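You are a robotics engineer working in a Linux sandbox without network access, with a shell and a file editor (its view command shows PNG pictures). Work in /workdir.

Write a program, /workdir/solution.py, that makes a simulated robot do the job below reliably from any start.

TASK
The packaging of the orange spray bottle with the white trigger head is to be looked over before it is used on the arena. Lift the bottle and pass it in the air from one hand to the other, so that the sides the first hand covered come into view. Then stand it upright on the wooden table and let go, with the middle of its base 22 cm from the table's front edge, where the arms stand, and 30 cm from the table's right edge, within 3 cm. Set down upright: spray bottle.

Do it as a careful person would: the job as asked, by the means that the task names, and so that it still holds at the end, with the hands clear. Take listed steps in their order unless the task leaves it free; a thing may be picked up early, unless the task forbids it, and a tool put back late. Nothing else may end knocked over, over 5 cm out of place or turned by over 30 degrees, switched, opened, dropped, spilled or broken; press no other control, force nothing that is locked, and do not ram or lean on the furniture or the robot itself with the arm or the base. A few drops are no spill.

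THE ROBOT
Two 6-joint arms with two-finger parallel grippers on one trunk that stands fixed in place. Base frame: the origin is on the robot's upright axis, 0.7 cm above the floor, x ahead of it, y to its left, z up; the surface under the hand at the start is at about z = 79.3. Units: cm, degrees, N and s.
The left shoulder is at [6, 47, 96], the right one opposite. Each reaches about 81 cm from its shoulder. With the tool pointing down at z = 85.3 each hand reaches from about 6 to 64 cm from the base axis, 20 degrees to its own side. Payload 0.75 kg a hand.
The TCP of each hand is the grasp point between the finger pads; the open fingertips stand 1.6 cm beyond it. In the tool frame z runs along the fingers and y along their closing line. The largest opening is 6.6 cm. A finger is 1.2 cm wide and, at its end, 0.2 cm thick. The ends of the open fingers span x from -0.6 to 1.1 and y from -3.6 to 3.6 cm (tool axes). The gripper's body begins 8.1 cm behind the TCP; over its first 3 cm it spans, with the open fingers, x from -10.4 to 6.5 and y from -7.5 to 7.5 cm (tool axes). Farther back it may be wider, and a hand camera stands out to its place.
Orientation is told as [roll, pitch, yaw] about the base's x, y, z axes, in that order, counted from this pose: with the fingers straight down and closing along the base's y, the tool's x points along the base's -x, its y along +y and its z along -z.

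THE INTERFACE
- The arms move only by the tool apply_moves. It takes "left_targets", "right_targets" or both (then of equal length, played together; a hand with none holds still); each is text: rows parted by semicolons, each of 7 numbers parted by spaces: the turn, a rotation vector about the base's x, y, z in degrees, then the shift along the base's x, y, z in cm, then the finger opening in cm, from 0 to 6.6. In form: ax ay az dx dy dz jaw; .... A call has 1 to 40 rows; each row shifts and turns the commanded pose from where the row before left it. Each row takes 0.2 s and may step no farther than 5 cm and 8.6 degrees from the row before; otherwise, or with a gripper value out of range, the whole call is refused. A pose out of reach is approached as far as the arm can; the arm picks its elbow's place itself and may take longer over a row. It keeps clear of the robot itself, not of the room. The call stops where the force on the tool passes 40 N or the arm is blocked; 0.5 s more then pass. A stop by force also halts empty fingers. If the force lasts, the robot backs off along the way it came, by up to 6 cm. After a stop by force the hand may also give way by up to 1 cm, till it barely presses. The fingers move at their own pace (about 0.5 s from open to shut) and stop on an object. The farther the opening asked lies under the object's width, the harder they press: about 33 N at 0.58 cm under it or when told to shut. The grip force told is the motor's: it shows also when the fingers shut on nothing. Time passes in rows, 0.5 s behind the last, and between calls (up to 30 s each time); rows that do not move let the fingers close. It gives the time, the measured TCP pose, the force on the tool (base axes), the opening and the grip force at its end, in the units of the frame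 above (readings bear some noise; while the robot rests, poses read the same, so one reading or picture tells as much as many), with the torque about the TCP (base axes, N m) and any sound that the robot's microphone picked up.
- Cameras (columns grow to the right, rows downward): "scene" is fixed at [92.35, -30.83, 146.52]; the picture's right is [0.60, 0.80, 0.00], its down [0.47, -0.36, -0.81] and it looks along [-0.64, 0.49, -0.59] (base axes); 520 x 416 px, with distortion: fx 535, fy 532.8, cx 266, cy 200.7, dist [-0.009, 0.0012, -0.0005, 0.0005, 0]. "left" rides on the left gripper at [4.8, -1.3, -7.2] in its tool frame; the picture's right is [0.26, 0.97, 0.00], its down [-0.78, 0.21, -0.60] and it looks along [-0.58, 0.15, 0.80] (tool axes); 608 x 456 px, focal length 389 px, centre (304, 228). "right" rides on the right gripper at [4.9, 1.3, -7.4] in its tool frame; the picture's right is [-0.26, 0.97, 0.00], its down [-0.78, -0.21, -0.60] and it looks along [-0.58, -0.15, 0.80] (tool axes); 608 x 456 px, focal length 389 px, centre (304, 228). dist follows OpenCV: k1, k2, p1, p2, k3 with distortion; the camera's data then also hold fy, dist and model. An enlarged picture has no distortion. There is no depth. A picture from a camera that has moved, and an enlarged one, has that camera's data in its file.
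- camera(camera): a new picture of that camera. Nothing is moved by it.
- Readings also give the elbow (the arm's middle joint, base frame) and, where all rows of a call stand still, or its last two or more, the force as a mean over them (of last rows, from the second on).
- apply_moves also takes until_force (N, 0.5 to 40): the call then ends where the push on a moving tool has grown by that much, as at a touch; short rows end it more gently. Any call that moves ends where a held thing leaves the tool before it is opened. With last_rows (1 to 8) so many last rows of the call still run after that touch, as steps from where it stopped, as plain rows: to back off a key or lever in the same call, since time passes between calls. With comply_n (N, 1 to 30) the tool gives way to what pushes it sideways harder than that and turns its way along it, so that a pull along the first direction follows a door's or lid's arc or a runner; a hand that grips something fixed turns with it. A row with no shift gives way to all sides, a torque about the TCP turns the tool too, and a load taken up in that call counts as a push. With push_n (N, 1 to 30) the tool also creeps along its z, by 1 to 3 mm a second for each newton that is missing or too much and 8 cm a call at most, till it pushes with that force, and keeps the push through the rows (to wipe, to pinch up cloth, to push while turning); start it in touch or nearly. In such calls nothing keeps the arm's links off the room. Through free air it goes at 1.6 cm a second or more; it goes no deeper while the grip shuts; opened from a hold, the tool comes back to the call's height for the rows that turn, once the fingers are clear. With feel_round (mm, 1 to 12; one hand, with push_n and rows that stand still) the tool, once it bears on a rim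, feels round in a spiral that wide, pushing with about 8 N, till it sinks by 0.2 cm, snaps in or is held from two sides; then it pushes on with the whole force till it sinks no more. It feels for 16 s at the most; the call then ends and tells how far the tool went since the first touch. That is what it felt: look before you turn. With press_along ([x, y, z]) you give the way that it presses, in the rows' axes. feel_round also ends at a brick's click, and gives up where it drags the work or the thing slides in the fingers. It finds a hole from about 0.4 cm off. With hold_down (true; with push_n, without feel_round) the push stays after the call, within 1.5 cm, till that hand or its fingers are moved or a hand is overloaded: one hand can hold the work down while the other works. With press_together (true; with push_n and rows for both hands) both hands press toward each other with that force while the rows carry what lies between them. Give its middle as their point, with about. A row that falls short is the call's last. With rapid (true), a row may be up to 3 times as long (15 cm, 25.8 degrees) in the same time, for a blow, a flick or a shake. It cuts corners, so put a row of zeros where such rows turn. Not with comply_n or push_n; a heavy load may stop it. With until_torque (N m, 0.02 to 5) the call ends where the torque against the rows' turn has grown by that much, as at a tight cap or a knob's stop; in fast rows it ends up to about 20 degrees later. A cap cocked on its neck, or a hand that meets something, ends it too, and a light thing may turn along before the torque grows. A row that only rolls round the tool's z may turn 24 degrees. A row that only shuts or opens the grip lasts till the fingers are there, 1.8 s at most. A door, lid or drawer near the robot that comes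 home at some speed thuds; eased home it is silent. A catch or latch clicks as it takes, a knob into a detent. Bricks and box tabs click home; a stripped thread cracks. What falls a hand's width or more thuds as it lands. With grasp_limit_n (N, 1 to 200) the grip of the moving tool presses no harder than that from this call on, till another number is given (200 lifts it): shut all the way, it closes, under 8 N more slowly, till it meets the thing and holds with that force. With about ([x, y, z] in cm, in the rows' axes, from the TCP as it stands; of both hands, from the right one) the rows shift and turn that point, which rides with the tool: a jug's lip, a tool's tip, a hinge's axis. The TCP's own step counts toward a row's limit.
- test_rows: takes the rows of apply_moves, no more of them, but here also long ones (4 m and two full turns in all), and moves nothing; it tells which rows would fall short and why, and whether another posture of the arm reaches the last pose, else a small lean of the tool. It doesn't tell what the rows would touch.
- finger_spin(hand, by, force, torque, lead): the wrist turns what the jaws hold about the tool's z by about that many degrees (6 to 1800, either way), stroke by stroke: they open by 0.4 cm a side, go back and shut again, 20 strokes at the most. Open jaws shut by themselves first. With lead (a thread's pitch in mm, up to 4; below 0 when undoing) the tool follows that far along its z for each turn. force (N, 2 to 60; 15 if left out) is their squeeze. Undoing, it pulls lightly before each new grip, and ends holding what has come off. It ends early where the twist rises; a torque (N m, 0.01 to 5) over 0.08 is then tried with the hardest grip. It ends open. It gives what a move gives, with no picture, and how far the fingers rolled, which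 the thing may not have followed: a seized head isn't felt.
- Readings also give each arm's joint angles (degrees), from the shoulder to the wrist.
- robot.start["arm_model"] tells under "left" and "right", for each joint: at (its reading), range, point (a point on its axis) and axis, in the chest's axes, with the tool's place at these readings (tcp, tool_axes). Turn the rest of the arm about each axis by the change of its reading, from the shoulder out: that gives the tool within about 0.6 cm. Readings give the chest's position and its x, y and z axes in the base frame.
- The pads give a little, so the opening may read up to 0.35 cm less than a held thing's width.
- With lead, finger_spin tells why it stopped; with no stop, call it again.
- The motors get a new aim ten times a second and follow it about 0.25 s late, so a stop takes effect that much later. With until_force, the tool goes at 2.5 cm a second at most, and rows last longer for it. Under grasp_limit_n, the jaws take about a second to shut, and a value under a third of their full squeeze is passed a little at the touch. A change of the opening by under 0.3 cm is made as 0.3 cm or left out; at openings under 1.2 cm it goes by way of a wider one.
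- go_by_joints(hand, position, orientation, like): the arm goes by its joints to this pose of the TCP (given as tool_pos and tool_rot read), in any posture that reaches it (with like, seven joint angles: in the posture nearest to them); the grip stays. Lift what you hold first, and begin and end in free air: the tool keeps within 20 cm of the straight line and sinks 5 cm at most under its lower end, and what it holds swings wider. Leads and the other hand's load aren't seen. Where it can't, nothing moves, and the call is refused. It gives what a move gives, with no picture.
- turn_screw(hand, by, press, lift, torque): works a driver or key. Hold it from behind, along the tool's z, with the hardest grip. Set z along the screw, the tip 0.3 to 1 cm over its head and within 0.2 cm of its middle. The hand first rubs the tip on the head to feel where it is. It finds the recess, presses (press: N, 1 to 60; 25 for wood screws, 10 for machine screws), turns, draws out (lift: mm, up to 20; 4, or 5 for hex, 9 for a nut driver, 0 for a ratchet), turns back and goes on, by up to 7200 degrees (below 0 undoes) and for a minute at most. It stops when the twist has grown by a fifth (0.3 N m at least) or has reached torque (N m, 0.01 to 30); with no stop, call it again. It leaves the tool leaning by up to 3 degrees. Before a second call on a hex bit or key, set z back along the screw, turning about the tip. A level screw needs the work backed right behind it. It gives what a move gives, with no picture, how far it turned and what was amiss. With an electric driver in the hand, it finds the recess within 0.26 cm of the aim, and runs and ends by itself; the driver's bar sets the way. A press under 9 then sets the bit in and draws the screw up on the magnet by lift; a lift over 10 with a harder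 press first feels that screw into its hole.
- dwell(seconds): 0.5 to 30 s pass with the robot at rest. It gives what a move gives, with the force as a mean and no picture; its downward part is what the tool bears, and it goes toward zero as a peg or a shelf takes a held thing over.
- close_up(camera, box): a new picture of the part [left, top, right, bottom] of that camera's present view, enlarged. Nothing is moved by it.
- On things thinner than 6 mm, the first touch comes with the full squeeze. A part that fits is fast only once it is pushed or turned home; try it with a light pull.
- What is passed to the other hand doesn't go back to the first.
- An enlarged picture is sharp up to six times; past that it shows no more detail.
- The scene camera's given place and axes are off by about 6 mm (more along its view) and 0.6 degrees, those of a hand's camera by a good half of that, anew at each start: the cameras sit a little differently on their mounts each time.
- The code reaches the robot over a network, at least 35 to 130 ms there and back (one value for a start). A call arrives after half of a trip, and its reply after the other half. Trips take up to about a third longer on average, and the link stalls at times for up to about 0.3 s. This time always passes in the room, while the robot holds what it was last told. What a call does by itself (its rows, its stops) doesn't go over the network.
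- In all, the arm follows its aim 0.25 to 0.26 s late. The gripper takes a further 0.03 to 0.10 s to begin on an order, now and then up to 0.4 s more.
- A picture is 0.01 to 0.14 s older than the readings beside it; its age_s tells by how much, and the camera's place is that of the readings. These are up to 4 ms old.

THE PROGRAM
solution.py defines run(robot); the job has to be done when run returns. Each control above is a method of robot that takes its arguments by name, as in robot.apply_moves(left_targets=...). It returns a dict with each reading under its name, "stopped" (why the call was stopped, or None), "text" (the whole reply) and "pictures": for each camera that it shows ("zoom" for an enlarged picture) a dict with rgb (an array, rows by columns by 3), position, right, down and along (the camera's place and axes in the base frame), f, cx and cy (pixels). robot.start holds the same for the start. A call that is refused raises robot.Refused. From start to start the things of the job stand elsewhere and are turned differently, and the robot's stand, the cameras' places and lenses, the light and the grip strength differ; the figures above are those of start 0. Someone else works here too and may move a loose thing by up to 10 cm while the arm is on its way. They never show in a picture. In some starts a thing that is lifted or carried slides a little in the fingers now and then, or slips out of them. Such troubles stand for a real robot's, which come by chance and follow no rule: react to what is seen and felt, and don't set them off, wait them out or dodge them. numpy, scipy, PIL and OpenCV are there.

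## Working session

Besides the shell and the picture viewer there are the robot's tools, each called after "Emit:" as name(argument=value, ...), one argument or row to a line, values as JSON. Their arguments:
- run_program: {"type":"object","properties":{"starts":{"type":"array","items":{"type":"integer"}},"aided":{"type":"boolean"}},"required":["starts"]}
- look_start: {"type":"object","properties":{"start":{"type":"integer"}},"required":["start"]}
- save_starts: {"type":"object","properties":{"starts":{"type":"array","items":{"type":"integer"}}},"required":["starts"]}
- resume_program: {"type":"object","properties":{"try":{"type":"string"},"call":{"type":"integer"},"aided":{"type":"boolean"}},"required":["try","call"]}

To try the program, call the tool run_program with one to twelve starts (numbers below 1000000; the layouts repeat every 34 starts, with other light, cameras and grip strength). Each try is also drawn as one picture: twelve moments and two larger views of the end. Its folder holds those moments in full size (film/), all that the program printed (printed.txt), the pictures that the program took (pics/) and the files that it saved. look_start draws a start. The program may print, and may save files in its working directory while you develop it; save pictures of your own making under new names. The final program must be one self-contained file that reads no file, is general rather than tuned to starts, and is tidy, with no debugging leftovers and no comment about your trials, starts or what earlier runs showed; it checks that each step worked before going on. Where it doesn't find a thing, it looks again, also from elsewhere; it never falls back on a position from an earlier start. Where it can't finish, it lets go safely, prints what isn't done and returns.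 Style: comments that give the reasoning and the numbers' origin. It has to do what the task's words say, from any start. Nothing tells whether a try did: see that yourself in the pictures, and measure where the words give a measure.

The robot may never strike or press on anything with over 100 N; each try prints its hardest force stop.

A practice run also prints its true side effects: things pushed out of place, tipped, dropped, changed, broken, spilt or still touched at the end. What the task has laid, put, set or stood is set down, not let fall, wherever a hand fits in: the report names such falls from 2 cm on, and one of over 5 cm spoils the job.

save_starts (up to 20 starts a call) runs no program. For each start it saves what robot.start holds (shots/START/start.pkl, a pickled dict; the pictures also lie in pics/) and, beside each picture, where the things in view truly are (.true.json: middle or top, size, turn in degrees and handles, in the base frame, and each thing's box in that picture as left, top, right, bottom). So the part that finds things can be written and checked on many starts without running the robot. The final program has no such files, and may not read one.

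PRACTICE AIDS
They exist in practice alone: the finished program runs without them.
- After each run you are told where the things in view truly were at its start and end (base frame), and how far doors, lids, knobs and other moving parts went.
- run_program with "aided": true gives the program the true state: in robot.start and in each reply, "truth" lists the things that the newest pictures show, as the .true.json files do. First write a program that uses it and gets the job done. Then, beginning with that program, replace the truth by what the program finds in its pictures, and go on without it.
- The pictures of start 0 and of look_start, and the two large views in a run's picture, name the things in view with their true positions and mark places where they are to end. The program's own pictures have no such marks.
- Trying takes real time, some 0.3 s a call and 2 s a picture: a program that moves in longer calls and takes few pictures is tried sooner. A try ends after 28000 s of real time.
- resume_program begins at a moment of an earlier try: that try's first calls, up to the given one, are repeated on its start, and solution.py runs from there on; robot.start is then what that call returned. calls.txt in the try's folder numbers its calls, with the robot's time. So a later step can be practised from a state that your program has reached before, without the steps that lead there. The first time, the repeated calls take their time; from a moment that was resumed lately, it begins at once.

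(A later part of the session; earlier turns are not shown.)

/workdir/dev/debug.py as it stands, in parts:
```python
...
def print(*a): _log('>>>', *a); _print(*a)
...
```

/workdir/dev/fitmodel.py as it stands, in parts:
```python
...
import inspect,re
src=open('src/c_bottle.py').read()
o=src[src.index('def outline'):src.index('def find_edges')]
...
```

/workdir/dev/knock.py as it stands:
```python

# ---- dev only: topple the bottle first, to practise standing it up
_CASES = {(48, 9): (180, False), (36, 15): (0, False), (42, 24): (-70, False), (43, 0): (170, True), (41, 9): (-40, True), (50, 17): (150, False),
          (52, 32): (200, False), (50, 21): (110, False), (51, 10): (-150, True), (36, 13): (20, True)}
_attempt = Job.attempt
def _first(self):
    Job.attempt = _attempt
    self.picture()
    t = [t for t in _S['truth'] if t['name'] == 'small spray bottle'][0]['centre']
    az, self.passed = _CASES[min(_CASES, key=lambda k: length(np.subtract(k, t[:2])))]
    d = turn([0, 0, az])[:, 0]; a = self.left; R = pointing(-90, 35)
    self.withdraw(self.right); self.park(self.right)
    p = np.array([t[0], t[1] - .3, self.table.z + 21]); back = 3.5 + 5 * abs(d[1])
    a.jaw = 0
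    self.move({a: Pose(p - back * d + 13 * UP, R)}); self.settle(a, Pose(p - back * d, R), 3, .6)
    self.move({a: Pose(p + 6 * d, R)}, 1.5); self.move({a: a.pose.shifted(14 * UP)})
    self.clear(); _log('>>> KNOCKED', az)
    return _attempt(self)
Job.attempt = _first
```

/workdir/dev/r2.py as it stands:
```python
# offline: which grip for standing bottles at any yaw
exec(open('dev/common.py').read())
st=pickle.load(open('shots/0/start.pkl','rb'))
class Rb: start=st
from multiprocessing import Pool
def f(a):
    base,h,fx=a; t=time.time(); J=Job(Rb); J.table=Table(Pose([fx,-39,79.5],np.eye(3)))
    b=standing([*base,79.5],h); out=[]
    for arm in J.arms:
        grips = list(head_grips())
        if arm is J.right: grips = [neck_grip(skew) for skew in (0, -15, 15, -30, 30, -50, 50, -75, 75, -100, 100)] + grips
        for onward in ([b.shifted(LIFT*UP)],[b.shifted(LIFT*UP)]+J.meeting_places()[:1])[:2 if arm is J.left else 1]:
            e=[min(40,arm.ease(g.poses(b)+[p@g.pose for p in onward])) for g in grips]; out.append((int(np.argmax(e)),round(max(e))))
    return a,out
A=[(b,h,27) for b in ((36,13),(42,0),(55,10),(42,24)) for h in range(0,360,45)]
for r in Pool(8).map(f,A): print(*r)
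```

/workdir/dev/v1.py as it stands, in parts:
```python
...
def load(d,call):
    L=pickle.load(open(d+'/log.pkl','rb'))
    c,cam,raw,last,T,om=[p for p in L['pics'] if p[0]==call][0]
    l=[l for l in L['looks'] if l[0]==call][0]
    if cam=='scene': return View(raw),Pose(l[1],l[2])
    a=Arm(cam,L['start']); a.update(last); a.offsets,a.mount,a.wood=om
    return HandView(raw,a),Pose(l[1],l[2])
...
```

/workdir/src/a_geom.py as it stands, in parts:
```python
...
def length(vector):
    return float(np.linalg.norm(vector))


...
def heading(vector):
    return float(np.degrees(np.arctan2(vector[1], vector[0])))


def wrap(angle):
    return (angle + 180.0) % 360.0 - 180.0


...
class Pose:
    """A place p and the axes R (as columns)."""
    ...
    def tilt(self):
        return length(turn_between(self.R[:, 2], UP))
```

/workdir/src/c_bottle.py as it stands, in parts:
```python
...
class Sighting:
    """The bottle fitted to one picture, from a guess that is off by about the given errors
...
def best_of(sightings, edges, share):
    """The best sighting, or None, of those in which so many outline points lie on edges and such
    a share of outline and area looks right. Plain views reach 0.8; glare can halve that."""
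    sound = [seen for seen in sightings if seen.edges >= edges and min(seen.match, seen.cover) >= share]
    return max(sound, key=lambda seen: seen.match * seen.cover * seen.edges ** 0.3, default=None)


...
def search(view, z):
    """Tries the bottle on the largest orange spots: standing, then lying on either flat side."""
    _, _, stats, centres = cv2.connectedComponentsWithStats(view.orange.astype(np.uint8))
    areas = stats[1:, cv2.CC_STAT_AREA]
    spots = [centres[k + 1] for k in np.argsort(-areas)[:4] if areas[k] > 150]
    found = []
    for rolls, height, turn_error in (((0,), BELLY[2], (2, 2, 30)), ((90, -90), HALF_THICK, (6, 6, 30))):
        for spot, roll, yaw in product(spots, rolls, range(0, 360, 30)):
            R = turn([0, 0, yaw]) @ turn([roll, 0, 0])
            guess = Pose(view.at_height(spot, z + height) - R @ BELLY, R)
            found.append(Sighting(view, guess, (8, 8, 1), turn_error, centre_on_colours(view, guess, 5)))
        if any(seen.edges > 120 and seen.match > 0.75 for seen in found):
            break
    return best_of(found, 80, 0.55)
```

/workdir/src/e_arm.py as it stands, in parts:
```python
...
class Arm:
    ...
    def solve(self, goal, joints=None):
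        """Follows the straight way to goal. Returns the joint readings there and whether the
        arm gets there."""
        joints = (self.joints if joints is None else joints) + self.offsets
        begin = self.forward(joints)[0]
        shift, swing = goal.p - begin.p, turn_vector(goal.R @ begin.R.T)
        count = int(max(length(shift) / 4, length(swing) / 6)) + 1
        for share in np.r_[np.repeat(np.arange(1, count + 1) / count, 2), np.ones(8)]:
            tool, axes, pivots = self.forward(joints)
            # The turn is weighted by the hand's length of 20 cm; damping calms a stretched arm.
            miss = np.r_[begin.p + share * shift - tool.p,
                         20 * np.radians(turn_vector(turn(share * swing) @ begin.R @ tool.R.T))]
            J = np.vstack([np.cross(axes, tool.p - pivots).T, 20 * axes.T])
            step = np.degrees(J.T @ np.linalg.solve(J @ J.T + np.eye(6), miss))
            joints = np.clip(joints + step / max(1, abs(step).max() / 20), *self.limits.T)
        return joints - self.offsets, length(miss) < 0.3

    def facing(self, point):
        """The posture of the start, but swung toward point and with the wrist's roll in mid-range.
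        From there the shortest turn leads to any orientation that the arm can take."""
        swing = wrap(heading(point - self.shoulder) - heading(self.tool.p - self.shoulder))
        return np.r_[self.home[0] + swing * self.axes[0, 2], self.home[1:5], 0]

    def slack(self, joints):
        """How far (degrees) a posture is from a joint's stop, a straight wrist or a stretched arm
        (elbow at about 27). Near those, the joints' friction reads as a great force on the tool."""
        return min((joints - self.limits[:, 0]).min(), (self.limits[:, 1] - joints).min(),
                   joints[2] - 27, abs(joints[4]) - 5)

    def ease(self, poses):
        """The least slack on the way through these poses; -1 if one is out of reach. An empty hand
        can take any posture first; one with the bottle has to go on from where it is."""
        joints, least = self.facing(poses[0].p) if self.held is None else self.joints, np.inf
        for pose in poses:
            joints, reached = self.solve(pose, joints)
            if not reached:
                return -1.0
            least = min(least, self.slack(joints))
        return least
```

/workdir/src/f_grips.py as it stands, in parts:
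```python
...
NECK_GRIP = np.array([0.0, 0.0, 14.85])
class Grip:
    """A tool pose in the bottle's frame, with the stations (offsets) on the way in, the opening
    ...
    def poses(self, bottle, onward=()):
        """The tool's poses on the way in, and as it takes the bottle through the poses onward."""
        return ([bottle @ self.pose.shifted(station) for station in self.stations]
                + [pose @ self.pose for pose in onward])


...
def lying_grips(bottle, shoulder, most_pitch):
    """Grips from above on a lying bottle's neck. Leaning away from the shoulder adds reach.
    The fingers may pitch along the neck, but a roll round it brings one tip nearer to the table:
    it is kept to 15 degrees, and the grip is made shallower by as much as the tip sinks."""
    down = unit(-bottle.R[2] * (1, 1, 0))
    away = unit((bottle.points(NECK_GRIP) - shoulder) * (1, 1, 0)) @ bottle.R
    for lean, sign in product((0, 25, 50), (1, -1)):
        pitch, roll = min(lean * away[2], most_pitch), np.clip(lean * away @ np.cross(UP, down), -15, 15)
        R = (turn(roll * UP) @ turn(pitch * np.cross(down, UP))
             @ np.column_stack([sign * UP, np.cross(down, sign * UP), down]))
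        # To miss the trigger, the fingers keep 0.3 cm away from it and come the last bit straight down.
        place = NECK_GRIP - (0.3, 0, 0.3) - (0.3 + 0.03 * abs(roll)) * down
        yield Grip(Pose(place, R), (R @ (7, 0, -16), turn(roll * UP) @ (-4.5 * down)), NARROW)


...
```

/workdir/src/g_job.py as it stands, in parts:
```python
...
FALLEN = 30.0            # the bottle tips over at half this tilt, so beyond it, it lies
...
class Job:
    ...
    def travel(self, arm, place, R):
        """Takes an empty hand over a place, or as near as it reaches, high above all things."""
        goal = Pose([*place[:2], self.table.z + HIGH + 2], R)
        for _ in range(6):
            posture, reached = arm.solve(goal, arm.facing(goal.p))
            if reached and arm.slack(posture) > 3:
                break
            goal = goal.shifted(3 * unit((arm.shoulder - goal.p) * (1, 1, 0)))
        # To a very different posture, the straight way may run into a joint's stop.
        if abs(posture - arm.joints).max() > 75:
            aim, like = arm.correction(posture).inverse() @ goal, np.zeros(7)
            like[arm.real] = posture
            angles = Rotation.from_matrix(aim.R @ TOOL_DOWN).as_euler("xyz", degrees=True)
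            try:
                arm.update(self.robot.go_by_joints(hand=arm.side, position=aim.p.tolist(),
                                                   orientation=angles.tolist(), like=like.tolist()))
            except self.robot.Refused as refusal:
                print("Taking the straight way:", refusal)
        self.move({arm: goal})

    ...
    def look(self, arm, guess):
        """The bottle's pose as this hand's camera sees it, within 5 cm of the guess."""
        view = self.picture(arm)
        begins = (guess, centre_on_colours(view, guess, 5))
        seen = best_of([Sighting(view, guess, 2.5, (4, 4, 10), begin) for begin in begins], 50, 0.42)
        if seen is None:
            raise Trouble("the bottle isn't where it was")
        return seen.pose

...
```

View /tmp/m.png

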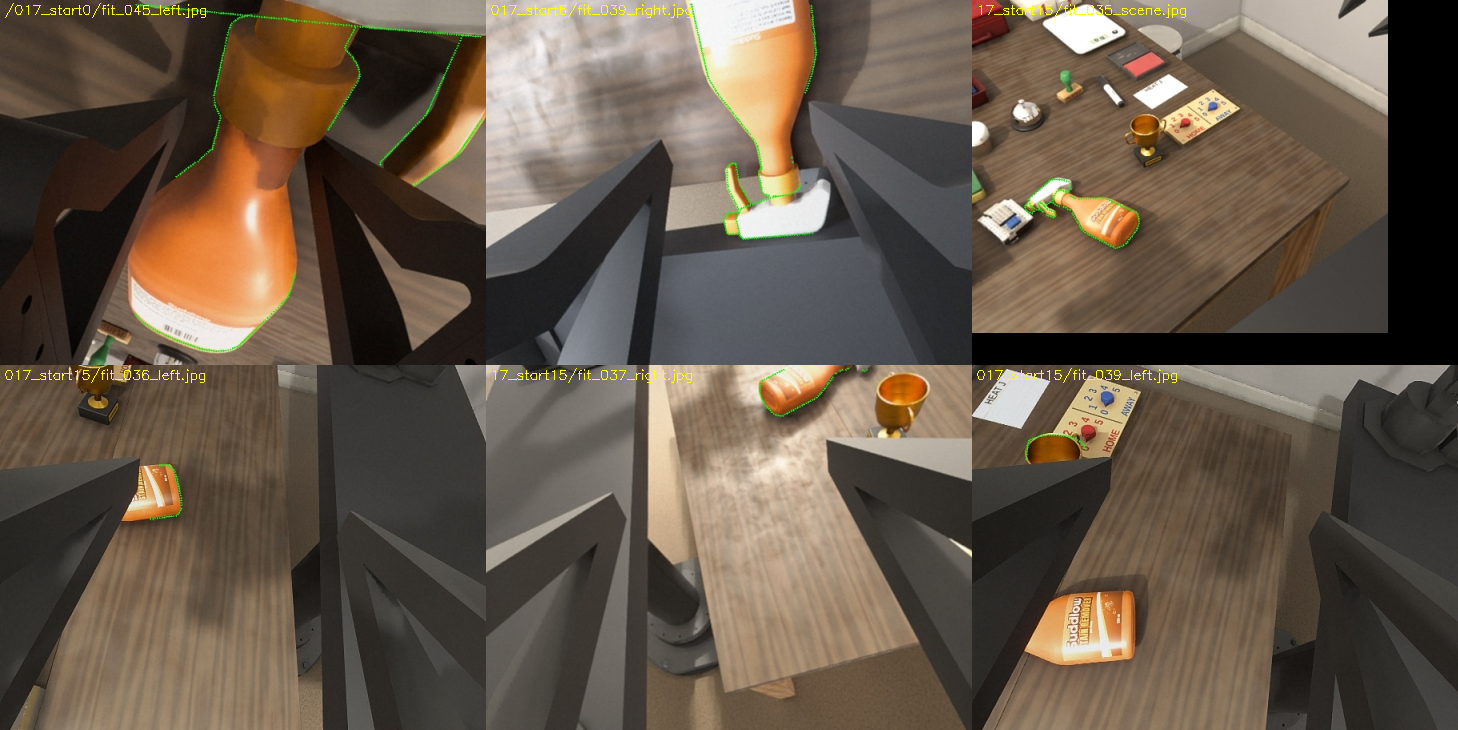

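```bash
cd /workdir && sed -n '/^#95 /,/^#112 /p' runs/017_start0/log.txt | cut -c1-170; python3 - <<'E'
import pickle
d=pickle.load(open('/workdir/runs/017_start0/log.pkl','rb'))
for p in d['pics']:
    if 95<p[0]<175 and p[1]=='left': print(p[0],p[3]['left_joint angles'],p[3]['left_tool_rot'])
E
```

```text
#95 145s l 3 [0. 0. 0.] -> [46.1  8.5 99.4] F [-2. -1.  5.] w 2.36 32.8 
  look 96 left  48 0.81 0.93 mid [45.2  6.1 90.9] foot 79.6 yaw 153 tilt [-0.3 -1. ] tcp [ 0.4 -0.2 20.4] | TRUE mid [44.7  6.6 90.5] foot 79.3 yaw 154 tilt 1
#97 148s l 9 [-0.2 -0.3  7.2] -> [ 46.    8.2 102.7] F [  0.  -2. -14.] w 2.36 33.0 
#98 150s l 5 [-0.1  0.   3.8] -> [ 46.1   8.  106.5] F [ -0.  -3. -13.] w 2.36 32.7 
  look 99 left  39 0.71 0.92 mid [45.5  5.7 98.2] foot 87.0 yaw 153 tilt [-0.5 -1.2] tcp [ 0.5 -0.2 20.5] | TRUE mid [45.   6.1 98. ] foot 86.6 yaw 153 tilt 1
#100 152s l 24 [-4.8 17.2 -0.9] -> [ 45.   11.8 107.3] F [ 11. -13.  -5.] w 2.36 33.5 
#101 153s l 20 [-4.7 13.2 -1.3] -> [ 44.9  12.3 107.3] F [ 13. -13.  -4.] w 2.36 32.8 
#102 154s l 19 [-4.6 12.7 -1.3] -> [ 44.8  12.4 107.4] F [ 13. -14.  -4.] w 2.36 33.4 
#103 156s l 19 [-4.5 12.6 -1.4] -> [ 44.6  12.4 107.3] F [ 13. -12.  -4.] w 2.36 33.2 
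#104 157s l 19 [-4.4 12.5 -1.3] -> [ 44.6  12.6 107.4] F [ 14. -12.  -5.] w 2.36 33.0 
#105 158s l 19 [-4.3 12.4 -1.4] -> [ 44.4  12.6 107.3] F [ 13. -13.  -4.] w 2.36 32.9 
>>> Trouble: the left hand doesn't get to its place
#106 159s r 2 [ 0.1 -0.1 -0. ] -> [ 38.2 -35.8 113.9] F [ 6. -1.  0.] w 6.6 0.1 
#107 161s l 10 [-3.6 -2.4 -3.6] -> [ 40.3  10.9 105.3] F [-5. 15. -8.] w 2.36 32.6 
#108 163s l 3 [ 0.4 -0.7 -1.5] -> [ 40.6  10.1 103.9] F [-8. 13. -7.] w 2.36 32.8 
  look 109 left  48 0.83 0.92 mid [40.1  7.9 95.6] foot 84.4 yaw 160 tilt [-0.2 -1. ] tcp [ 0.5 -0.2 20.4] | TRUE mid [39.6  8.2 95.4] foot 84.1 yaw 160 tilt 0
#110 164s l 3 [ 0.2  0.1 -2.5] -> [ 40.9  10.1 102. ] F [ 1. -2.  2.] w 2.36 33.0 
#111 165s l 2 [-0.1  0.1 -0.6] -> [ 40.8  10.2 101.3] F [-0. -2.  1.] w 2.36 32.8 
  look 112 left  49 0.80 0.92 mid [40.1  8.  93. ] foot 81.7 yaw 160 tilt [-0.1 -0.1] tcp [ 0.5 -0.2 20.5] | TRUE mid [39.6  8.3 92.8] foot 81.5 yaw 160 tilt 1
#113 167s l 3 [ 0.   0.  -0.5] -> [ 40.9  10.2 100.8] F [ 1. -1.  1.] w 2.36 33.2 
#114 168s l 3 [ 0.   0.  -0.5] -> [ 40.9  10.2 100.3] F [ 0. -1.  2.] w 2.36 33.3 
#115 169s l 3 [ 0.   0.  -0.5] -> [ 40.9  10.2 100. ] F [ 2. -2.  0.] w 2.36 33.3 
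#116 171s l 3 [ 0.   0.  -0.5] -> [40.9 10.2 99.5] F [-0. -2.  2.] w 2.36 33.4 
#117 172s l 3 [ 0.   0.  -0.5] -> [40.9 10.3 99.2] F [-0. -1.  3.] w 2.36 32.8 
#118 173s l 3 [ 0.   0.  -0.5] -> [40.9 10.2 99.2] F [-1. -2.  6.] w 2.36 32.9 
#119 175s l 3 [ 0.   0.  -0.5] -> [41.  10.1 99.2] F [-1. -1. 10.] w 2.36 33.2 
#120 176s l 3 [ 0.   0.  -0.5] -> [41.1 10.  99.2] F [-1.  1. 13.] w 2.36 33.2 
  look 121 left  50 0.82 0.93 mid [40.4  7.6 90.8] foot 79.6 yaw 159 tilt [-0.9 -1.6] tcp [ 0.4 -0.2 20.4] | TRUE mid [39.7  8.1 90.6] foot 79.3 yaw 160 tilt 1
#122 177s l 2 [0.  0.  1.2] -> [41.  10.2 99.2] F [-0.  1.  2.] w 2.39 33.1 
#123 179s l 3 [0. 0. 0.] -> [40.8 10.3 98.9] F [-1.  5.  1.] w 6.6 0.1 
#124 181s l 7 [-6.1  1.9  4.9] -> [ 35.1  11.7 103.2] F [  8. -13.  -2.] w 6.6 0.1 
#125 182s l 5 [-4.5  1.1  9.8] -> [ 30.6  12.7 112.4] F [ 3. -0. -9.] w 6.6 0.0 
#126 186s JOINTS left [-14.3  -5.3   0.  102.6  67.5  99.9  74.2] -> [-14.   -5.3   0.  102.6  66.7  99.5  74.1] [ 38.2  36.4 115.3] None
#127 187s l 2 [-0.   0.   0.2] -> [ 38.1  36.5 115.5] F [-1. -3.  2.] w 6.6 0.0 
  look 128 scene  159 0.85 0.87 mid [39.9  6.6 91.1] foot 79.9 yaw 161 tilt [-0.9  0.4] tcp  | TRUE mid [39.6  8.2 90.5] foot 79.3 yaw 160 tilt 0
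#129 192s JOINTS left [  70.2   -2.8    0.    99.8  -59.9   55.5 -104.2] -> [  70.1   -2.6    0.    99.8  -59.1   55.7 -104. ] [ 34.4  10.  112.7] None
#130 193s l 2 [ 0.  -0.   0.3] -> [ 34.5  10.  112.8] F [-0.  0.  3.] w 6.6 0.0 
  look 131 left  150 0.81 0.85 mid [39.8  8.  91.5] foot 80.3 yaw 159 tilt [-0.2 -0.6] tcp [ 5.8  1.5 33.8] | TRUE mid [39.6  8.2 90.5] foot 79.3 yaw 160 tilt 0
#132 195s l 6 [ 3.7  0.7 -7.7] -> [ 38.3  10.6 105.5] F [-0. -2.  6.] w 6.6 0.0 
  look 133 left  163 0.88 0.89 mid [39.9  7.9 91.1] foot 79.9 yaw 160 tilt [-0.3 -0.4] tcp [ 2.8  0.1 26.6] | TRUE mid [39.6  8.2 90.5] foot 79.3 yaw 160 tilt 0
#134 197s l 6 [ 2.6 -0.6 -6. ] -> [40.7 10.  99.5] F [-0. -2.  5.] w 6.6 0.0 
  look 135 left  181 0.83 0.93 mid [40.   7.9 90.9] foot 79.6 yaw 160 tilt [-0.2 -0.3] tcp [ 0.5  0.  20.6] | TRUE mid [39.6  8.2 90.5] foot 79.3 yaw 160 tilt 0
#136 198s l 2 [ 0.3 -0.1 -0.3] -> [41.  10.1 99. ] F [-2. -0.  4.] w 6.6 0.1 
#137 200s l 3 [0. 0. 0.] -> [41.  10.1 99. ] F [-1. -0.  5.] w 2.36 33.4 
  look 138 left  48 0.80 0.94 mid [40.1  7.7 90.8] foot 79.6 yaw 160 tilt [-0.4 -0.6] tcp [ 0.3 -0.2 20.2] | TRUE mid [39.6  8.1 90.5] foot 79.3 yaw 160 tilt 0
#139 202s l 9 [-0.2 -0.3  7.2] -> [ 40.8   9.4 103. ] F [  0.  -1. -15.] w 2.36 33.1 
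#140 204s l 5 [0.  0.4 3.2] -> [ 40.9   9.7 105.9] F [  4.  -5. -13.] w 2.36 32.4 
  look 141 left  47 0.82 0.91 mid [40.2  7.6 98. ] foot 86.8 yaw 160 tilt [-0.4 -1.1] tcp [ 0.3 -0.2 20.2] | TRUE mid [39.7  7.9 97.7] foot 86.4 yaw 160 tilt 1
#142 208s l 27 [ 1.4 -0.8  1.9] -> [ 41.3   9.2 107.2] F [ 10. -11.  -6.] w 2.36 33.3 
#143 210s l 17 [-0.2 -0.3  0.8] -> [ 41.3   9.  107.4] F [ 11. -14.  -4.] w 2.36 33.4 
#144 211s l 17 [-0.1 -0.2  0.7] -> [ 40.9   8.7 107.3] F [ 12. -13.  -4.] w 2.36 32.8 
#145 213s l 17 [0.2 0.2 0.7] -> [ 40.7   8.4 107.4] F [ 13. -13.  -5.] w 2.36 33.3 
#146 215s l 17 [0.5 0.5 0.7] -> [ 40.4   8.2 107.3] F [ 10. -12.  -6.] w 2.36 33.1 
#147 217s l 17 [0.9 0.7 0.8] -> [ 40.    7.9 107.4] F [ 10. -12.  -5.] w 2.36 33.3 
>>> Trouble: the left hand doesn't get to its place
#148 218s r 2 [ 0.1 -0.1 -0. ] -> [ 38.2 -35.8 113.9] F [-5.  2. -7.] w 6.6 0.1 
#149 219s l 14 [ 1.4  1.1 -1.8] -> [ 39.9   7.7 107.4] F [ 10. -11.  -3.] w 2.36 33.2 
#150 220s l 13 [ 2.4  1.4 -2.3] -> [ 39.7   7.6 107.4] F [ 11. -11.  -3.] w 2.36 33.1 
#151 222s l 12 [ 2.6  1.5 -2.2] -> [ 39.5   7.5 107.2] F [ 11. -12.  -3.] w 2.36 33.3 
#152 223s l 12 [ 2.7  1.6 -2.1] -> [ 39.5   7.5 107.2] F [ 10. -12.  -4.] w 2.36 33.1 
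#153 224s l 12 [ 2.8  1.6 -2.1] -> [ 39.5   7.4 107.2] F [  9. -11.  -5.] w 2.36 32.8 
#154 225s l 12 [ 2.8  1.6 -2.1] -> [ 39.3   7.3 107.2] F [  8. -11.  -3.] w 2.36 33.4 
#155 226s l 3 [ 0.   0.  -0.5] -> [ 39.2   7.3 107. ] F [ 7. -9. -2.] w 2.36 33.1 
#156 227s l 3 [ 0.   0.  -0.5] -> [ 39.1   7.4 106.8] F [ 5. -9. -1.] w 2.36 32.6 
#157 228s l 3 [ 0.   0.  -0.5] -> [ 39.    7.4 106.6] F [ 4. -6.  0.] w 2.36 32.7 
#158 230s l 3 [ 0.   0.  -0.5] -> [ 39.    7.5 106.2] F [ 3. -5.  0.] w 2.36 33.1 
#159 231s l 3 [ 0.   0.  -0.5] -> [ 39.    7.7 106.1] F [ 1. -2.  2.] w 2.36 33.0 
#160 232s l 3 [ 0.   0.  -0.5] -> [ 39.1   7.8 105.7] F [2. 0. 3.] w 2.36 32.9 
#161 234s l 3 [ 0.   0.  -0.5] -> [ 39.2   7.9 105.2] F [ 3. -0.  3.] w 2.36 33.1 
#162 235s l 3 [ 0.   0.  -0.5] -> [ 39.1   7.8 104.8] F [4. 1. 3.] w 2.36 32.9 
#163 236s l 3 [ 0.   0.  -0.5] -> [ 39.1   7.8 104.3] F [4. 0. 3.] w 2.36 32.5 
#164 237s l 3 [ 0.   0.  -0.5] -> [ 39.1   7.8 103.8] F [2. 0. 3.] w 2.36 32.9 
#165 238s l 3 [ 0.   0.  -0.5] -> [ 39.1   7.8 103.3] F [2. 0. 3.] w 2.36 32.6 
#166 240s l 3 [ 0.   0.  -0.5] -> [ 39.1   7.7 102.9] F [ 2. -1.  3.] w 2.36 32.5 
#167 241s l 3 [ 0.   0.  -0.5] -> [ 39.1   7.8 102.3] F [ 0. -2.  2.] w 2.36 33.3 
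#168 242s l 3 [ 0.   0.  -0.5] -> [ 39.1   7.8 102.3] F [ 1. -1.  2.] w 2.36 33.4 
#169 243s l 3 [ 0.   0.  -0.5] -> [ 39.    7.7 101.8] F [-1. -3.  2.] w 2.36 33.1 
#170 244s l 3 [ 0.   0.  -0.5] -> [ 39.1   7.7 101.3] F [-1. -3.  2.] w 2.36 33.2 
#171 246s l 3 [ 0.   0.  -0.5] -> [ 39.    7.8 100.9] F [ 2. -2.  3.] w 2.36 33.1 
#172 247s l 3 [ 0.   0.  -0.5] -> [ 39.    7.9 100.4] F [ 0. -1.  3.] w 2.36 33.0 
#173 248s l 3 [ 0.   0.  -0.5] -> [39.   7.8 99.8] F [ 1. -3.  2.] w 2.36 32.4 
#174 249s l 3 [ 0.   0.  -0.5] -> [39.   7.8 99.5] F [-2. -0.  1.] w 2.36 32.9 
#175 251s l 3 [ 0.   0.  -0.5] -> [39.1  7.8 99.4] F [ 1. -1.  5.] w 2.36 32.9 
#176 252s l 3 [ 0.   0.  -0.5] -> [39.2  7.6 99.3] F [-2. -2.  8.] w 2.36 32.9 
#177 253s l 3 [ 0.   0.  -0.5] -> [39.3  7.5 99.3] F [-0. -3. 10.] w 2.36 33.4 
  look 178 left  47 0.81 0.88 mid [38.4  4.8 91.1] foot 79.9 yaw 124 tilt [-5.4 -5.5] tcp [ 0.2 -0.2 20.2] | TRUE mid [38.1  5.6 90.7] foot 79.0 yaw 124 tilt 5
#179 254s l 2 [0.  0.  1.2] -> [39.3  7.5 99.3] F [ 0. -1. -2.] w 2.39 32.7 
#180 256s l 3 [0. 0. 0.] -> [39.4  7.7 99.1] F [ 2. -2. -2.] w 6.6 0.0 
#181 258s l 7 [-4.   5.2  4.4] -> [ 35.3  12.6 103.1] F [ 9. -8. -3.] w 6.6 0.1 
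#182 260s l 5 [-3.5  3.2 10.6] -> [ 31.8  15.8 113.3] F [-0. -2. -8.] w 6.6 0.1 
#183 266s JOINTS left [-14.3  -5.3   0.  102.6  67.5  99.9  74.2] -> [-14.2  -5.4   0.  103.3  66.9  99.5  74.1] [ 38.   36.4 115.1] None
#184 267s l 2 [0.1 0.  0.5] -> [ 38.1  36.4 115.4] F [-9. -4. -6.] w 6.6 0.2 
  look 185 scene  160 0.85 0.85 mid [39.3  3.6 91.3] foot 80.1 yaw 124 tilt [-0.2 -0.3] tcp  | TRUE mid [38.9  5.1 90.5] foot 79.3 yaw 125 tilt 0
#186 271s l 10 [ -1.9 -26.9  -0.8] -> [ 36.1   9.9 114.3] F [-8.  8. -5.] w 6.6 0.0 
  look 187 left  161 0.87 0.90 mid [38.8  5.1 91.4] foot 80.1 yaw 124 tilt [ 0.3 -0.4] tcp [ 5.4 -0.1 33.9] | TRUE mid [38.9  5.1 90.5] foot 79.3 yaw 125 tilt 0
#188 273s l 6 [ 1.9 -2.1 -8. ] -> [ 38.4   7.7 107.2] F [ 3. -1.  5.] w 6.6 0.1 
#189 274s l 2 [-0.3  0.1 -0.8] -> [ 38.1   7.7 106.3] F [3. 0. 5.] w 6.6 0.1 
  look 190 left  155 0.79 0.91 mid [38.9  5.  91.1] foot 79.9 yaw 124 tilt [ 0.1 -0.4] tcp [ 2.7 -0.  26. ] | TRUE mid [38.9  5.1 90.5] foot 79.3 yaw 125 tilt 0
#191 276s l 6 [ 1.8 -2.  -5.6] -> [ 39.6   5.7 100.4] F [-0.  1.  5.] w 6.6 0.0 
#192 277s l 2 [0.3 0.1 0.3] -> [ 39.7   5.8 100.2] F [-7.  4.  0.] w 6.6 0.1 
#193 278s l 2 [ 0.2 -0.   0.5] -> [ 39.7   5.8 100.2] F [-7.  6. -2.] w 6.6 0.2 
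#194 279s l 2 [0.2 0.  0.5] -> [ 40.    5.8 100.6] F [-5.  2. -1.] w 6.6 0.0 
  look 195 left  157 0.71 0.92 mid [38.9  4.8 90.8] foot 79.5 yaw 124 tilt [ 0.6 -0.2] tcp [ 0.4 -0.2 20.5] | TRUE mid [38.9  5.1 90.5] foot 79.3 yaw 125 tilt 0
#196 280s l 2 [-0.1 -0.3 -0.2] -> [ 40.1   5.7 100.7] F [-7.  7. -1.] w 6.6 0.1 
#197 281s l 2 [-0.2 -0.2 -0.4] -> [ 40.    5.5 100.7] F [-8.  8.  2.] w 6.6 0.1 
#198 282s l 2 [-0.  -0.  -0.4] -> [ 40.1   5.4 100.5] F [-4.  5.  3.] w 6.6 0.1 
#199 284s l 3 [0. 0. 0.] -> [ 40.1   5.3 100.4] F [-3.  5.  3.] w 2.39 32.9 
  look 200 left  47 0.80 0.86 mid [38.9  4.3 90.7] foot 79.5 yaw 109 tilt [ 0.8 -0.5] tcp [ 0.4 -0.2 20.4] | TRUE mid [38.8  4.7 90.5] foot 79.3 yaw 109 tilt 0
#201 287s l 9 [-0.4 -0.1  7.3] -> [ 39.9   5.1 104.6] F [  2.  -1. -13.] w 2.36 33.1 
#202 289s l 5 [-0.2  0.2  3.1] -> [ 39.8   5.1 107.7] F [  2.  -2. -12.] w 2.36 33.2 
  look 203 left  45 0.80 0.81 mid [39.   4.2 98.2] foot 87.0 yaw 109 tilt [ 0.1 -0.6] tcp [ 0.4 -0.3 20.4] | TRUE mid [39.1  4.3 97.9] foot 86.6 yaw 109 tilt 1
#204 292s l 9 [ 1.8 -4.1  0.3] -> [ 41.2   1.2 110. ] F [-16.  11.  -9.] w 2.36 32.9 
#205 293s l 3 [ 0.5 -0.2 -2. ] -> [ 41.7   1.1 108.2] F [-16.  11.  -8.] w 2.36 33.1 
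  look 206 left  48 0.81 0.81 mid [40.6 -0.  98.2] foot 87.0 yaw 88 tilt [-0.9 -0. ] tcp [ 0.3 -0.2 20.4] | TRUE mid [40.9  0.2 97.9] foot 86.5 yaw 88 tilt 1
#207 296s r 10 [ 1.9 23.3 -7.5] -> [ 39.8 -12.8 106.6] F [-14.  -8.  -1.] w 6.6 0.2 
  look 208 right  174 0.86 0.93 mid [40.7 -0.3 98. ] foot 86.7 yaw 88 tilt [-0.7  0.1] tcp [-12.8   0.3  20.3] | TRUE mid [40.9  0.2 97.9] foot 86.5 yaw 88 tilt 1
#209 298s r 5 [ 0.5  6.9 -4.1] -> [ 40.5  -5.9 102.6] F [-13. -11.   2.] w 6.6 0.1 
  look 210 right  131 0.73 0.94 mid [40.7 -0.1 97.8] foot 86.5 yaw 88 tilt [-1.3  0.1] tcp [-6.  -0.2 16.5] | TRUE mid [40.9  0.2 97.9] foot 86.5 yaw 88 tilt 1
#211 300s r 6 [-0.   6.2 -1.8] -> [ 40.2   0.2 100.5] F [-11. -13.   2.] w 6.6 0.0 
#212 301s r 2 [0.3 0.1 0.3] -> [ 40.4   0.3 100.9] F [-13. -12.   1.] w 6.6 0.0 
  look 213 right  137 0.83 0.96 mid [40.7 -0.1 97.8] foot 86.6 yaw 87 tilt [-2.1  0.1] tcp [ 0.2  0.2 14.9] | TRUE mid [40.9  0.2 97.9] foot 86.5 yaw 88 tilt 2
#214 303s r 3 [0. 0. 0.] -> [ 40.5   0.3 100.8] F [-14. -12.   2.] w 2.45 33.2 
  look 215 right  44 0.60 0.98 mid [40.6 -0.3 97.8] foot 86.6 yaw 88 tilt [-2.9  0.1] tcp [ 0.3  0.  14.9] | TRUE mid [40.8  0.2 97.9] foot 86.5 yaw 88 tilt 2
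#216 304s l 3 [0. 0. 0.] -> [ 41.9   1.  108.8] F [-6.  4. -2.] w 6.57 0.1 
#217 306s l 7 [-0.1  6.3  5. ] -> [ 42.5   6.7 112.7] F [ 15. -12.   2.] w 6.57 0.1 
#218 308s l 3 [-0.   4.5  3.1] -> [ 42.6  11.4 115.7] F [17. -8.  4.] w 6.57 0.1 
  look 219 right  47 0.69 0.97 mid [40.6 -0.4 96.9] foot 85.6 yaw 88 tilt [-3.9  0.4] tcp [ 0.3 -0.  15.1] | TRUE mid [40.9  0.1 97.1] foot 85.6 yaw 88 tilt 2
#220 311s r 9 [ 8.3 -9.  -1.3] -> [48.9 -8.2 97.1] F [13.  7. -4.] w 2.45 32.8 
#221 312s r 3 [-0.1 -0.5  1.6] -> [49.  -8.8 98. ] F [16. 12. -7.] w 2.45 32.7 
#222 313s r 2 [-0.2  0.1  0.7] -> [48.9 -8.8 98.7] F [15. 10. -8.] w 2.45 32.5 
  look 223 right  28 0.42 0.95 mid [49.  -9.4 95.4] foot 84.2 yaw 65 tilt [-0.3  0.2] tcp [ 0.3 -0.  15.1] | TRUE mid [49.5 -8.8 95.8] foot 84.4 yaw 65 tilt 1
#224 314s r 3 [-0.1  0.2 -2.4] -> [48.6 -8.9 99.2] F [4. 2. 2.] w 2.45 33.3 
#225 316s r 3 [ 0.2  0.2 -2.9] -> [48.5 -8.8 95.9] F [-9. -6.  1.] w 2.45 33.0 
  look 226 right  33 0.45 0.97 mid [48.6 -9.3 92.9] foot 81.6 yaw 65 tilt [-1.   0.7] tcp [ 0.3 -0.  15. ] | TRUE mid [49.1 -8.7 93. ] foot 81.7 yaw 65 tilt 1
#227 317s r 3 [ 0.   0.  -0.5] -> [48.5 -8.7 95.2] F [-14.  -8.   1.] w 2.45 32.9 
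#228 318s r 3 [ 0.   0.  -0.5] -> [48.5 -8.7 94.7] F [-11.  -6.   2.] w 2.45 33.0 
#229 320s r 3 [ 0.   0.  -0.5] -> [48.5 -8.7 94.3] F [-8. -6.  2.] w 2.45 32.9 
#230 321s r 3 [ 0.   0.  -0.5] -> [48.4 -8.6 93.9] F [-10.  -5.   2.] w 2.45 33.1 
#231 322s r 3 [ 0.   0.  -0.5] -> [48.4 -8.6 93.5] F [-6. -2.  3.] w 2.45 32.8 
#232 324s r 3 [ 0.   0.  -0.5] -> [48.5 -8.6 93.5] F [-12.  -7.   6.] w 2.45 32.3 
#233 325s r 3 [ 0.   0.  -0.5] -> [48.5 -8.6 93.5] F [-12.  -7.   8.] w 2.45 32.7 
#234 326s r 3 [ 0.   0.  -0.5] -> [48.5 -8.5 93.5] F [-10.  -5.  10.] w 2.45 33.3 
  look 235 right BAD 33 0.39 0.95 mid [48.8 -9.  90.5] foot 79.3 yaw 65 tilt [0.1 0. ] tcp [ 0.2 -0.  14.9] | TRUE mid [49.1 -8.5 90.6] foot 79.3 yaw 65 tilt 1
#236 327s r 2 [0.  0.  1.2] -> [48.6 -8.4 93.4] F [-5. -2.  0.] w 2.45 33.2 
#237 329s r 3 [0. 0. 0.] -> [48.6 -8.4 93.4] F [1. 2. 0.] w 6.6 0.0 
#238 331s r 6 [-2.9 -6.4  2.2] -> [ 46.  -14.7  95. ] F [13.  8. -9.] w 6.6 0.1 
#239 333s r 8 [-1.7 -4.7 18.8] -> [ 44.4 -19.3 113.5] F [ -1.   0. -10.] w 6.6 0.1 
  look 240 right  214 0.90 0.93 mid [48.7 -8.9 90.8] foot 79.6 yaw 65 tilt [-0.1  0.2] tcp [-11.4  -0.4  34.4] | TRUE mid [49.2 -8.4 90.5] foot 79.3 yaw 65 tilt 0
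>>> The bottle stands 21.7 cm from the front edge and 30.2 cm from the right edge.
#241 336s r 7 [ -6.1 -16.6   0.4] -> [ 37.9 -35.6 115.6] F [-12.   6.  -7.] w 6.6 0.0 
#242 338s l 10 [-4.4 25.  -0.1] -> [ 38.   37.  117.1] F [14.  2.  3.] w 6.57 0.0 
>>> Done: the bottle was passed from hand to hand and stands at its place.
96 [53.3, 15.2, 0.0, 105.3, -91.5, 27.3, -75.1] [-2.9, 63.8, 154.2]
99 [53.2, 10.1, 0.0, 97.1, -65.1, 28.9, -104.5] [-1.9, 62.9, 154.2]
109 [61.1, 6.1, 0.0, 107.2, -73.2, 40.8, -88.2] [-3.6, 61.7, 160.1]
112 [60.6, 8.0, 0.0, 109.5, -77.1, 39.1, -82.7] [-3.1, 61.0, 160.5]
121 [60.6, 10.6, 0.0, 111.9, -86.2, 38.6, -72.5] [-3.0, 62.9, 160.3]
131 [70.2, -2.6, 0.0, 99.9, -60.1, 55.6, -104.4] [-5.3, 61.1, 158.4]
133 [64.0, 1.9, 0.0, 110.4, -74.3, 42.7, -87.2] [-3.8, 63.3, 158.7]
135 [61.4, 10.3, 0.0, 112.0, -86.2, 39.8, -72.6] [-4.2, 63.4, 159.4]
138 [61.0, 11.0, 0.0, 112.0, -87.1, 39.5, -71.6] [-4.1, 63.3, 159.7]
141 [61.0, 5.3, 0.0, 104.5, -70.3, 41.4, -92.9] [-3.7, 62.3, 159.4]
```

```bash
cd /workdir && python3 - <<'E'
def sub(p, *pairs):
    s=open(p).read()
    for a,b in pairs:
        assert a in s, (p,a)
        s=s.replace(a,b)
    open(p,'w').write(s)
s=open('src/e_arm.py').read()
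old=s[s.index('    def facing'):s.index('    def slack')]
sub('src/e_arm.py',
 (old,'''    def posture(self, goal):
        """Joint readings for goal, wherever the arm is now. They are sought from the posture of
        the start, swung toward goal and with the wrist's roll in mid-range."""
        swing = wrap(heading(goal.p - self.shoulder) - heading(self.tool.p - self.shoulder))
        return self.solve(goal, np.r_[self.home[0] + swing * self.axes[0, 2], self.home[1:5], 0])[0]

'''),
 ('''        arm gets there."""''','''        arm gets there without running into a joint's stop."""'''),
 ("        count = int(max(length(shift) / 4, length(swing) / 6)) + 1\n","        count, free = int(max(length(shift) / 4, length(swing) / 6)) + 1, True\n"),
 ("*self.limits.T)\n        return joints - self.offsets, length(miss) < 0.3","*self.limits.T)\n            free = free and (joints != self.limits.T).all()\n        return joints - self.offsets, free and length(miss) < 0.3"),
 ("self.facing(poses[0].p) if","self.posture(poses[0]) if"))
sub('src/g_job.py',
 ('''            posture, reached = arm.solve(goal, arm.facing(goal.p))
            if reached and arm.slack(posture) > 3:
''','''            if arm.ease([goal]) > 3:
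'''),
 ('''        # To a very different posture, the straight way may run into a joint's stop.
''','''        # To a very different posture, the straight way may run into a joint's stop.
        posture = arm.posture(goal)
'''),
 ('''        seen = best_of([Sighting(view, guess, 2.5, (4, 4, 10), begin) for begin in begins], 50, 0.42)
''','''        share = 0.42 if guess.tilt() < FALLEN else 0.3           # lying, it faces the lamp and glares
        seen = best_of([Sighting(view, guess, 2.5, (4, 4, 10), begin) for begin in begins], 50, share)
'''))
s=open('src/c_bottle.py').read()
sub('src/c_bottle.py',("    return best_of(found, 80, 0.55)\n","    return best_of(found, 80, 0.55) or best_of(found, 100, 0.45)\n"))
s=open('src/f_grips.py').read()
sub('src/f_grips.py',
 (s[s.index("        # To miss the trigger"):s.index("        yield Grip(Pose(place, R)")],
 '''        # The tips, 1.6 cm beyond the TCP, are to go as deep as the neck's underside (1.3 cm).
        depth = 1.3 - 1.6 * np.cos(np.radians(pitch)) - 0.03 * abs(roll)
        # The fingers keep 0.3 cm off the trigger's side and come the last bit straight down.
        # Pitched over the shoulder, they move up to the collar so as not to shut on the slope.
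        place = NECK_GRIP + (-0.3, 0, 0.025 * max(pitch, 0) - 0.3) + depth * down
'''))
E
sed -i 's/^ *for onward in (\[b.shifted.*/        for onward in ([b.shifted(LIFT*UP)],[b.shifted(LIFT*UP),standing(J.in_front(14,8)+LIFT*UP,88)])[:2 if arm is J.left else 1]:/' dev/r2.py; python3 dev/r2.py | awk 'NR<=8||NR>24'; dev/build.sh dev dev/knock.py
```

```text
((36, 13), 0, 27) [(7, 15), (0, -1), (6, 24)]
((36, 13), 45, 27) [(4, 23), (4, 23), (0, 27)]
((36, 13), 90, 27) [(0, 40), (0, 40), (5, 26)]
((36, 13), 135, 27) [(4, 33), (5, 12), (5, 26)]
((36, 13), 180, 27) [(0, 40), (0, 40), (9, 26)]
((36, 13), 225, 27) [(5, 18), (5, 18), (16, 27)]
((36, 13), 270, 27) [(7, 16), (0, -1), (12, 31)]
((36, 13), 315, 27) [(7, 17), (0, -1), (8, 22)]
((42, 24), 0, 27) [(7, 19), (0, -1), (0, -1)]
((42, 24), 45, 27) [(7, 16), (6, 8), (0, -1)]
((42, 24), 90, 27) [(2, 40), (2, 40), (0, -1)]
((42, 24), 135, 27) [(5, 35), (5, 35), (0, -1)]
((42, 24), 180, 27) [(0, 40), (0, 40), (0, -1)]
((42, 24), 225, 27) [(5, 32), (5, 30), (0, -1)]
((42, 24), 270, 27) [(7, 17), (0, -1), (0, -1)]
((42, 24), 315, 27) [(7, 19), (0, -1), (0, -1)]
```

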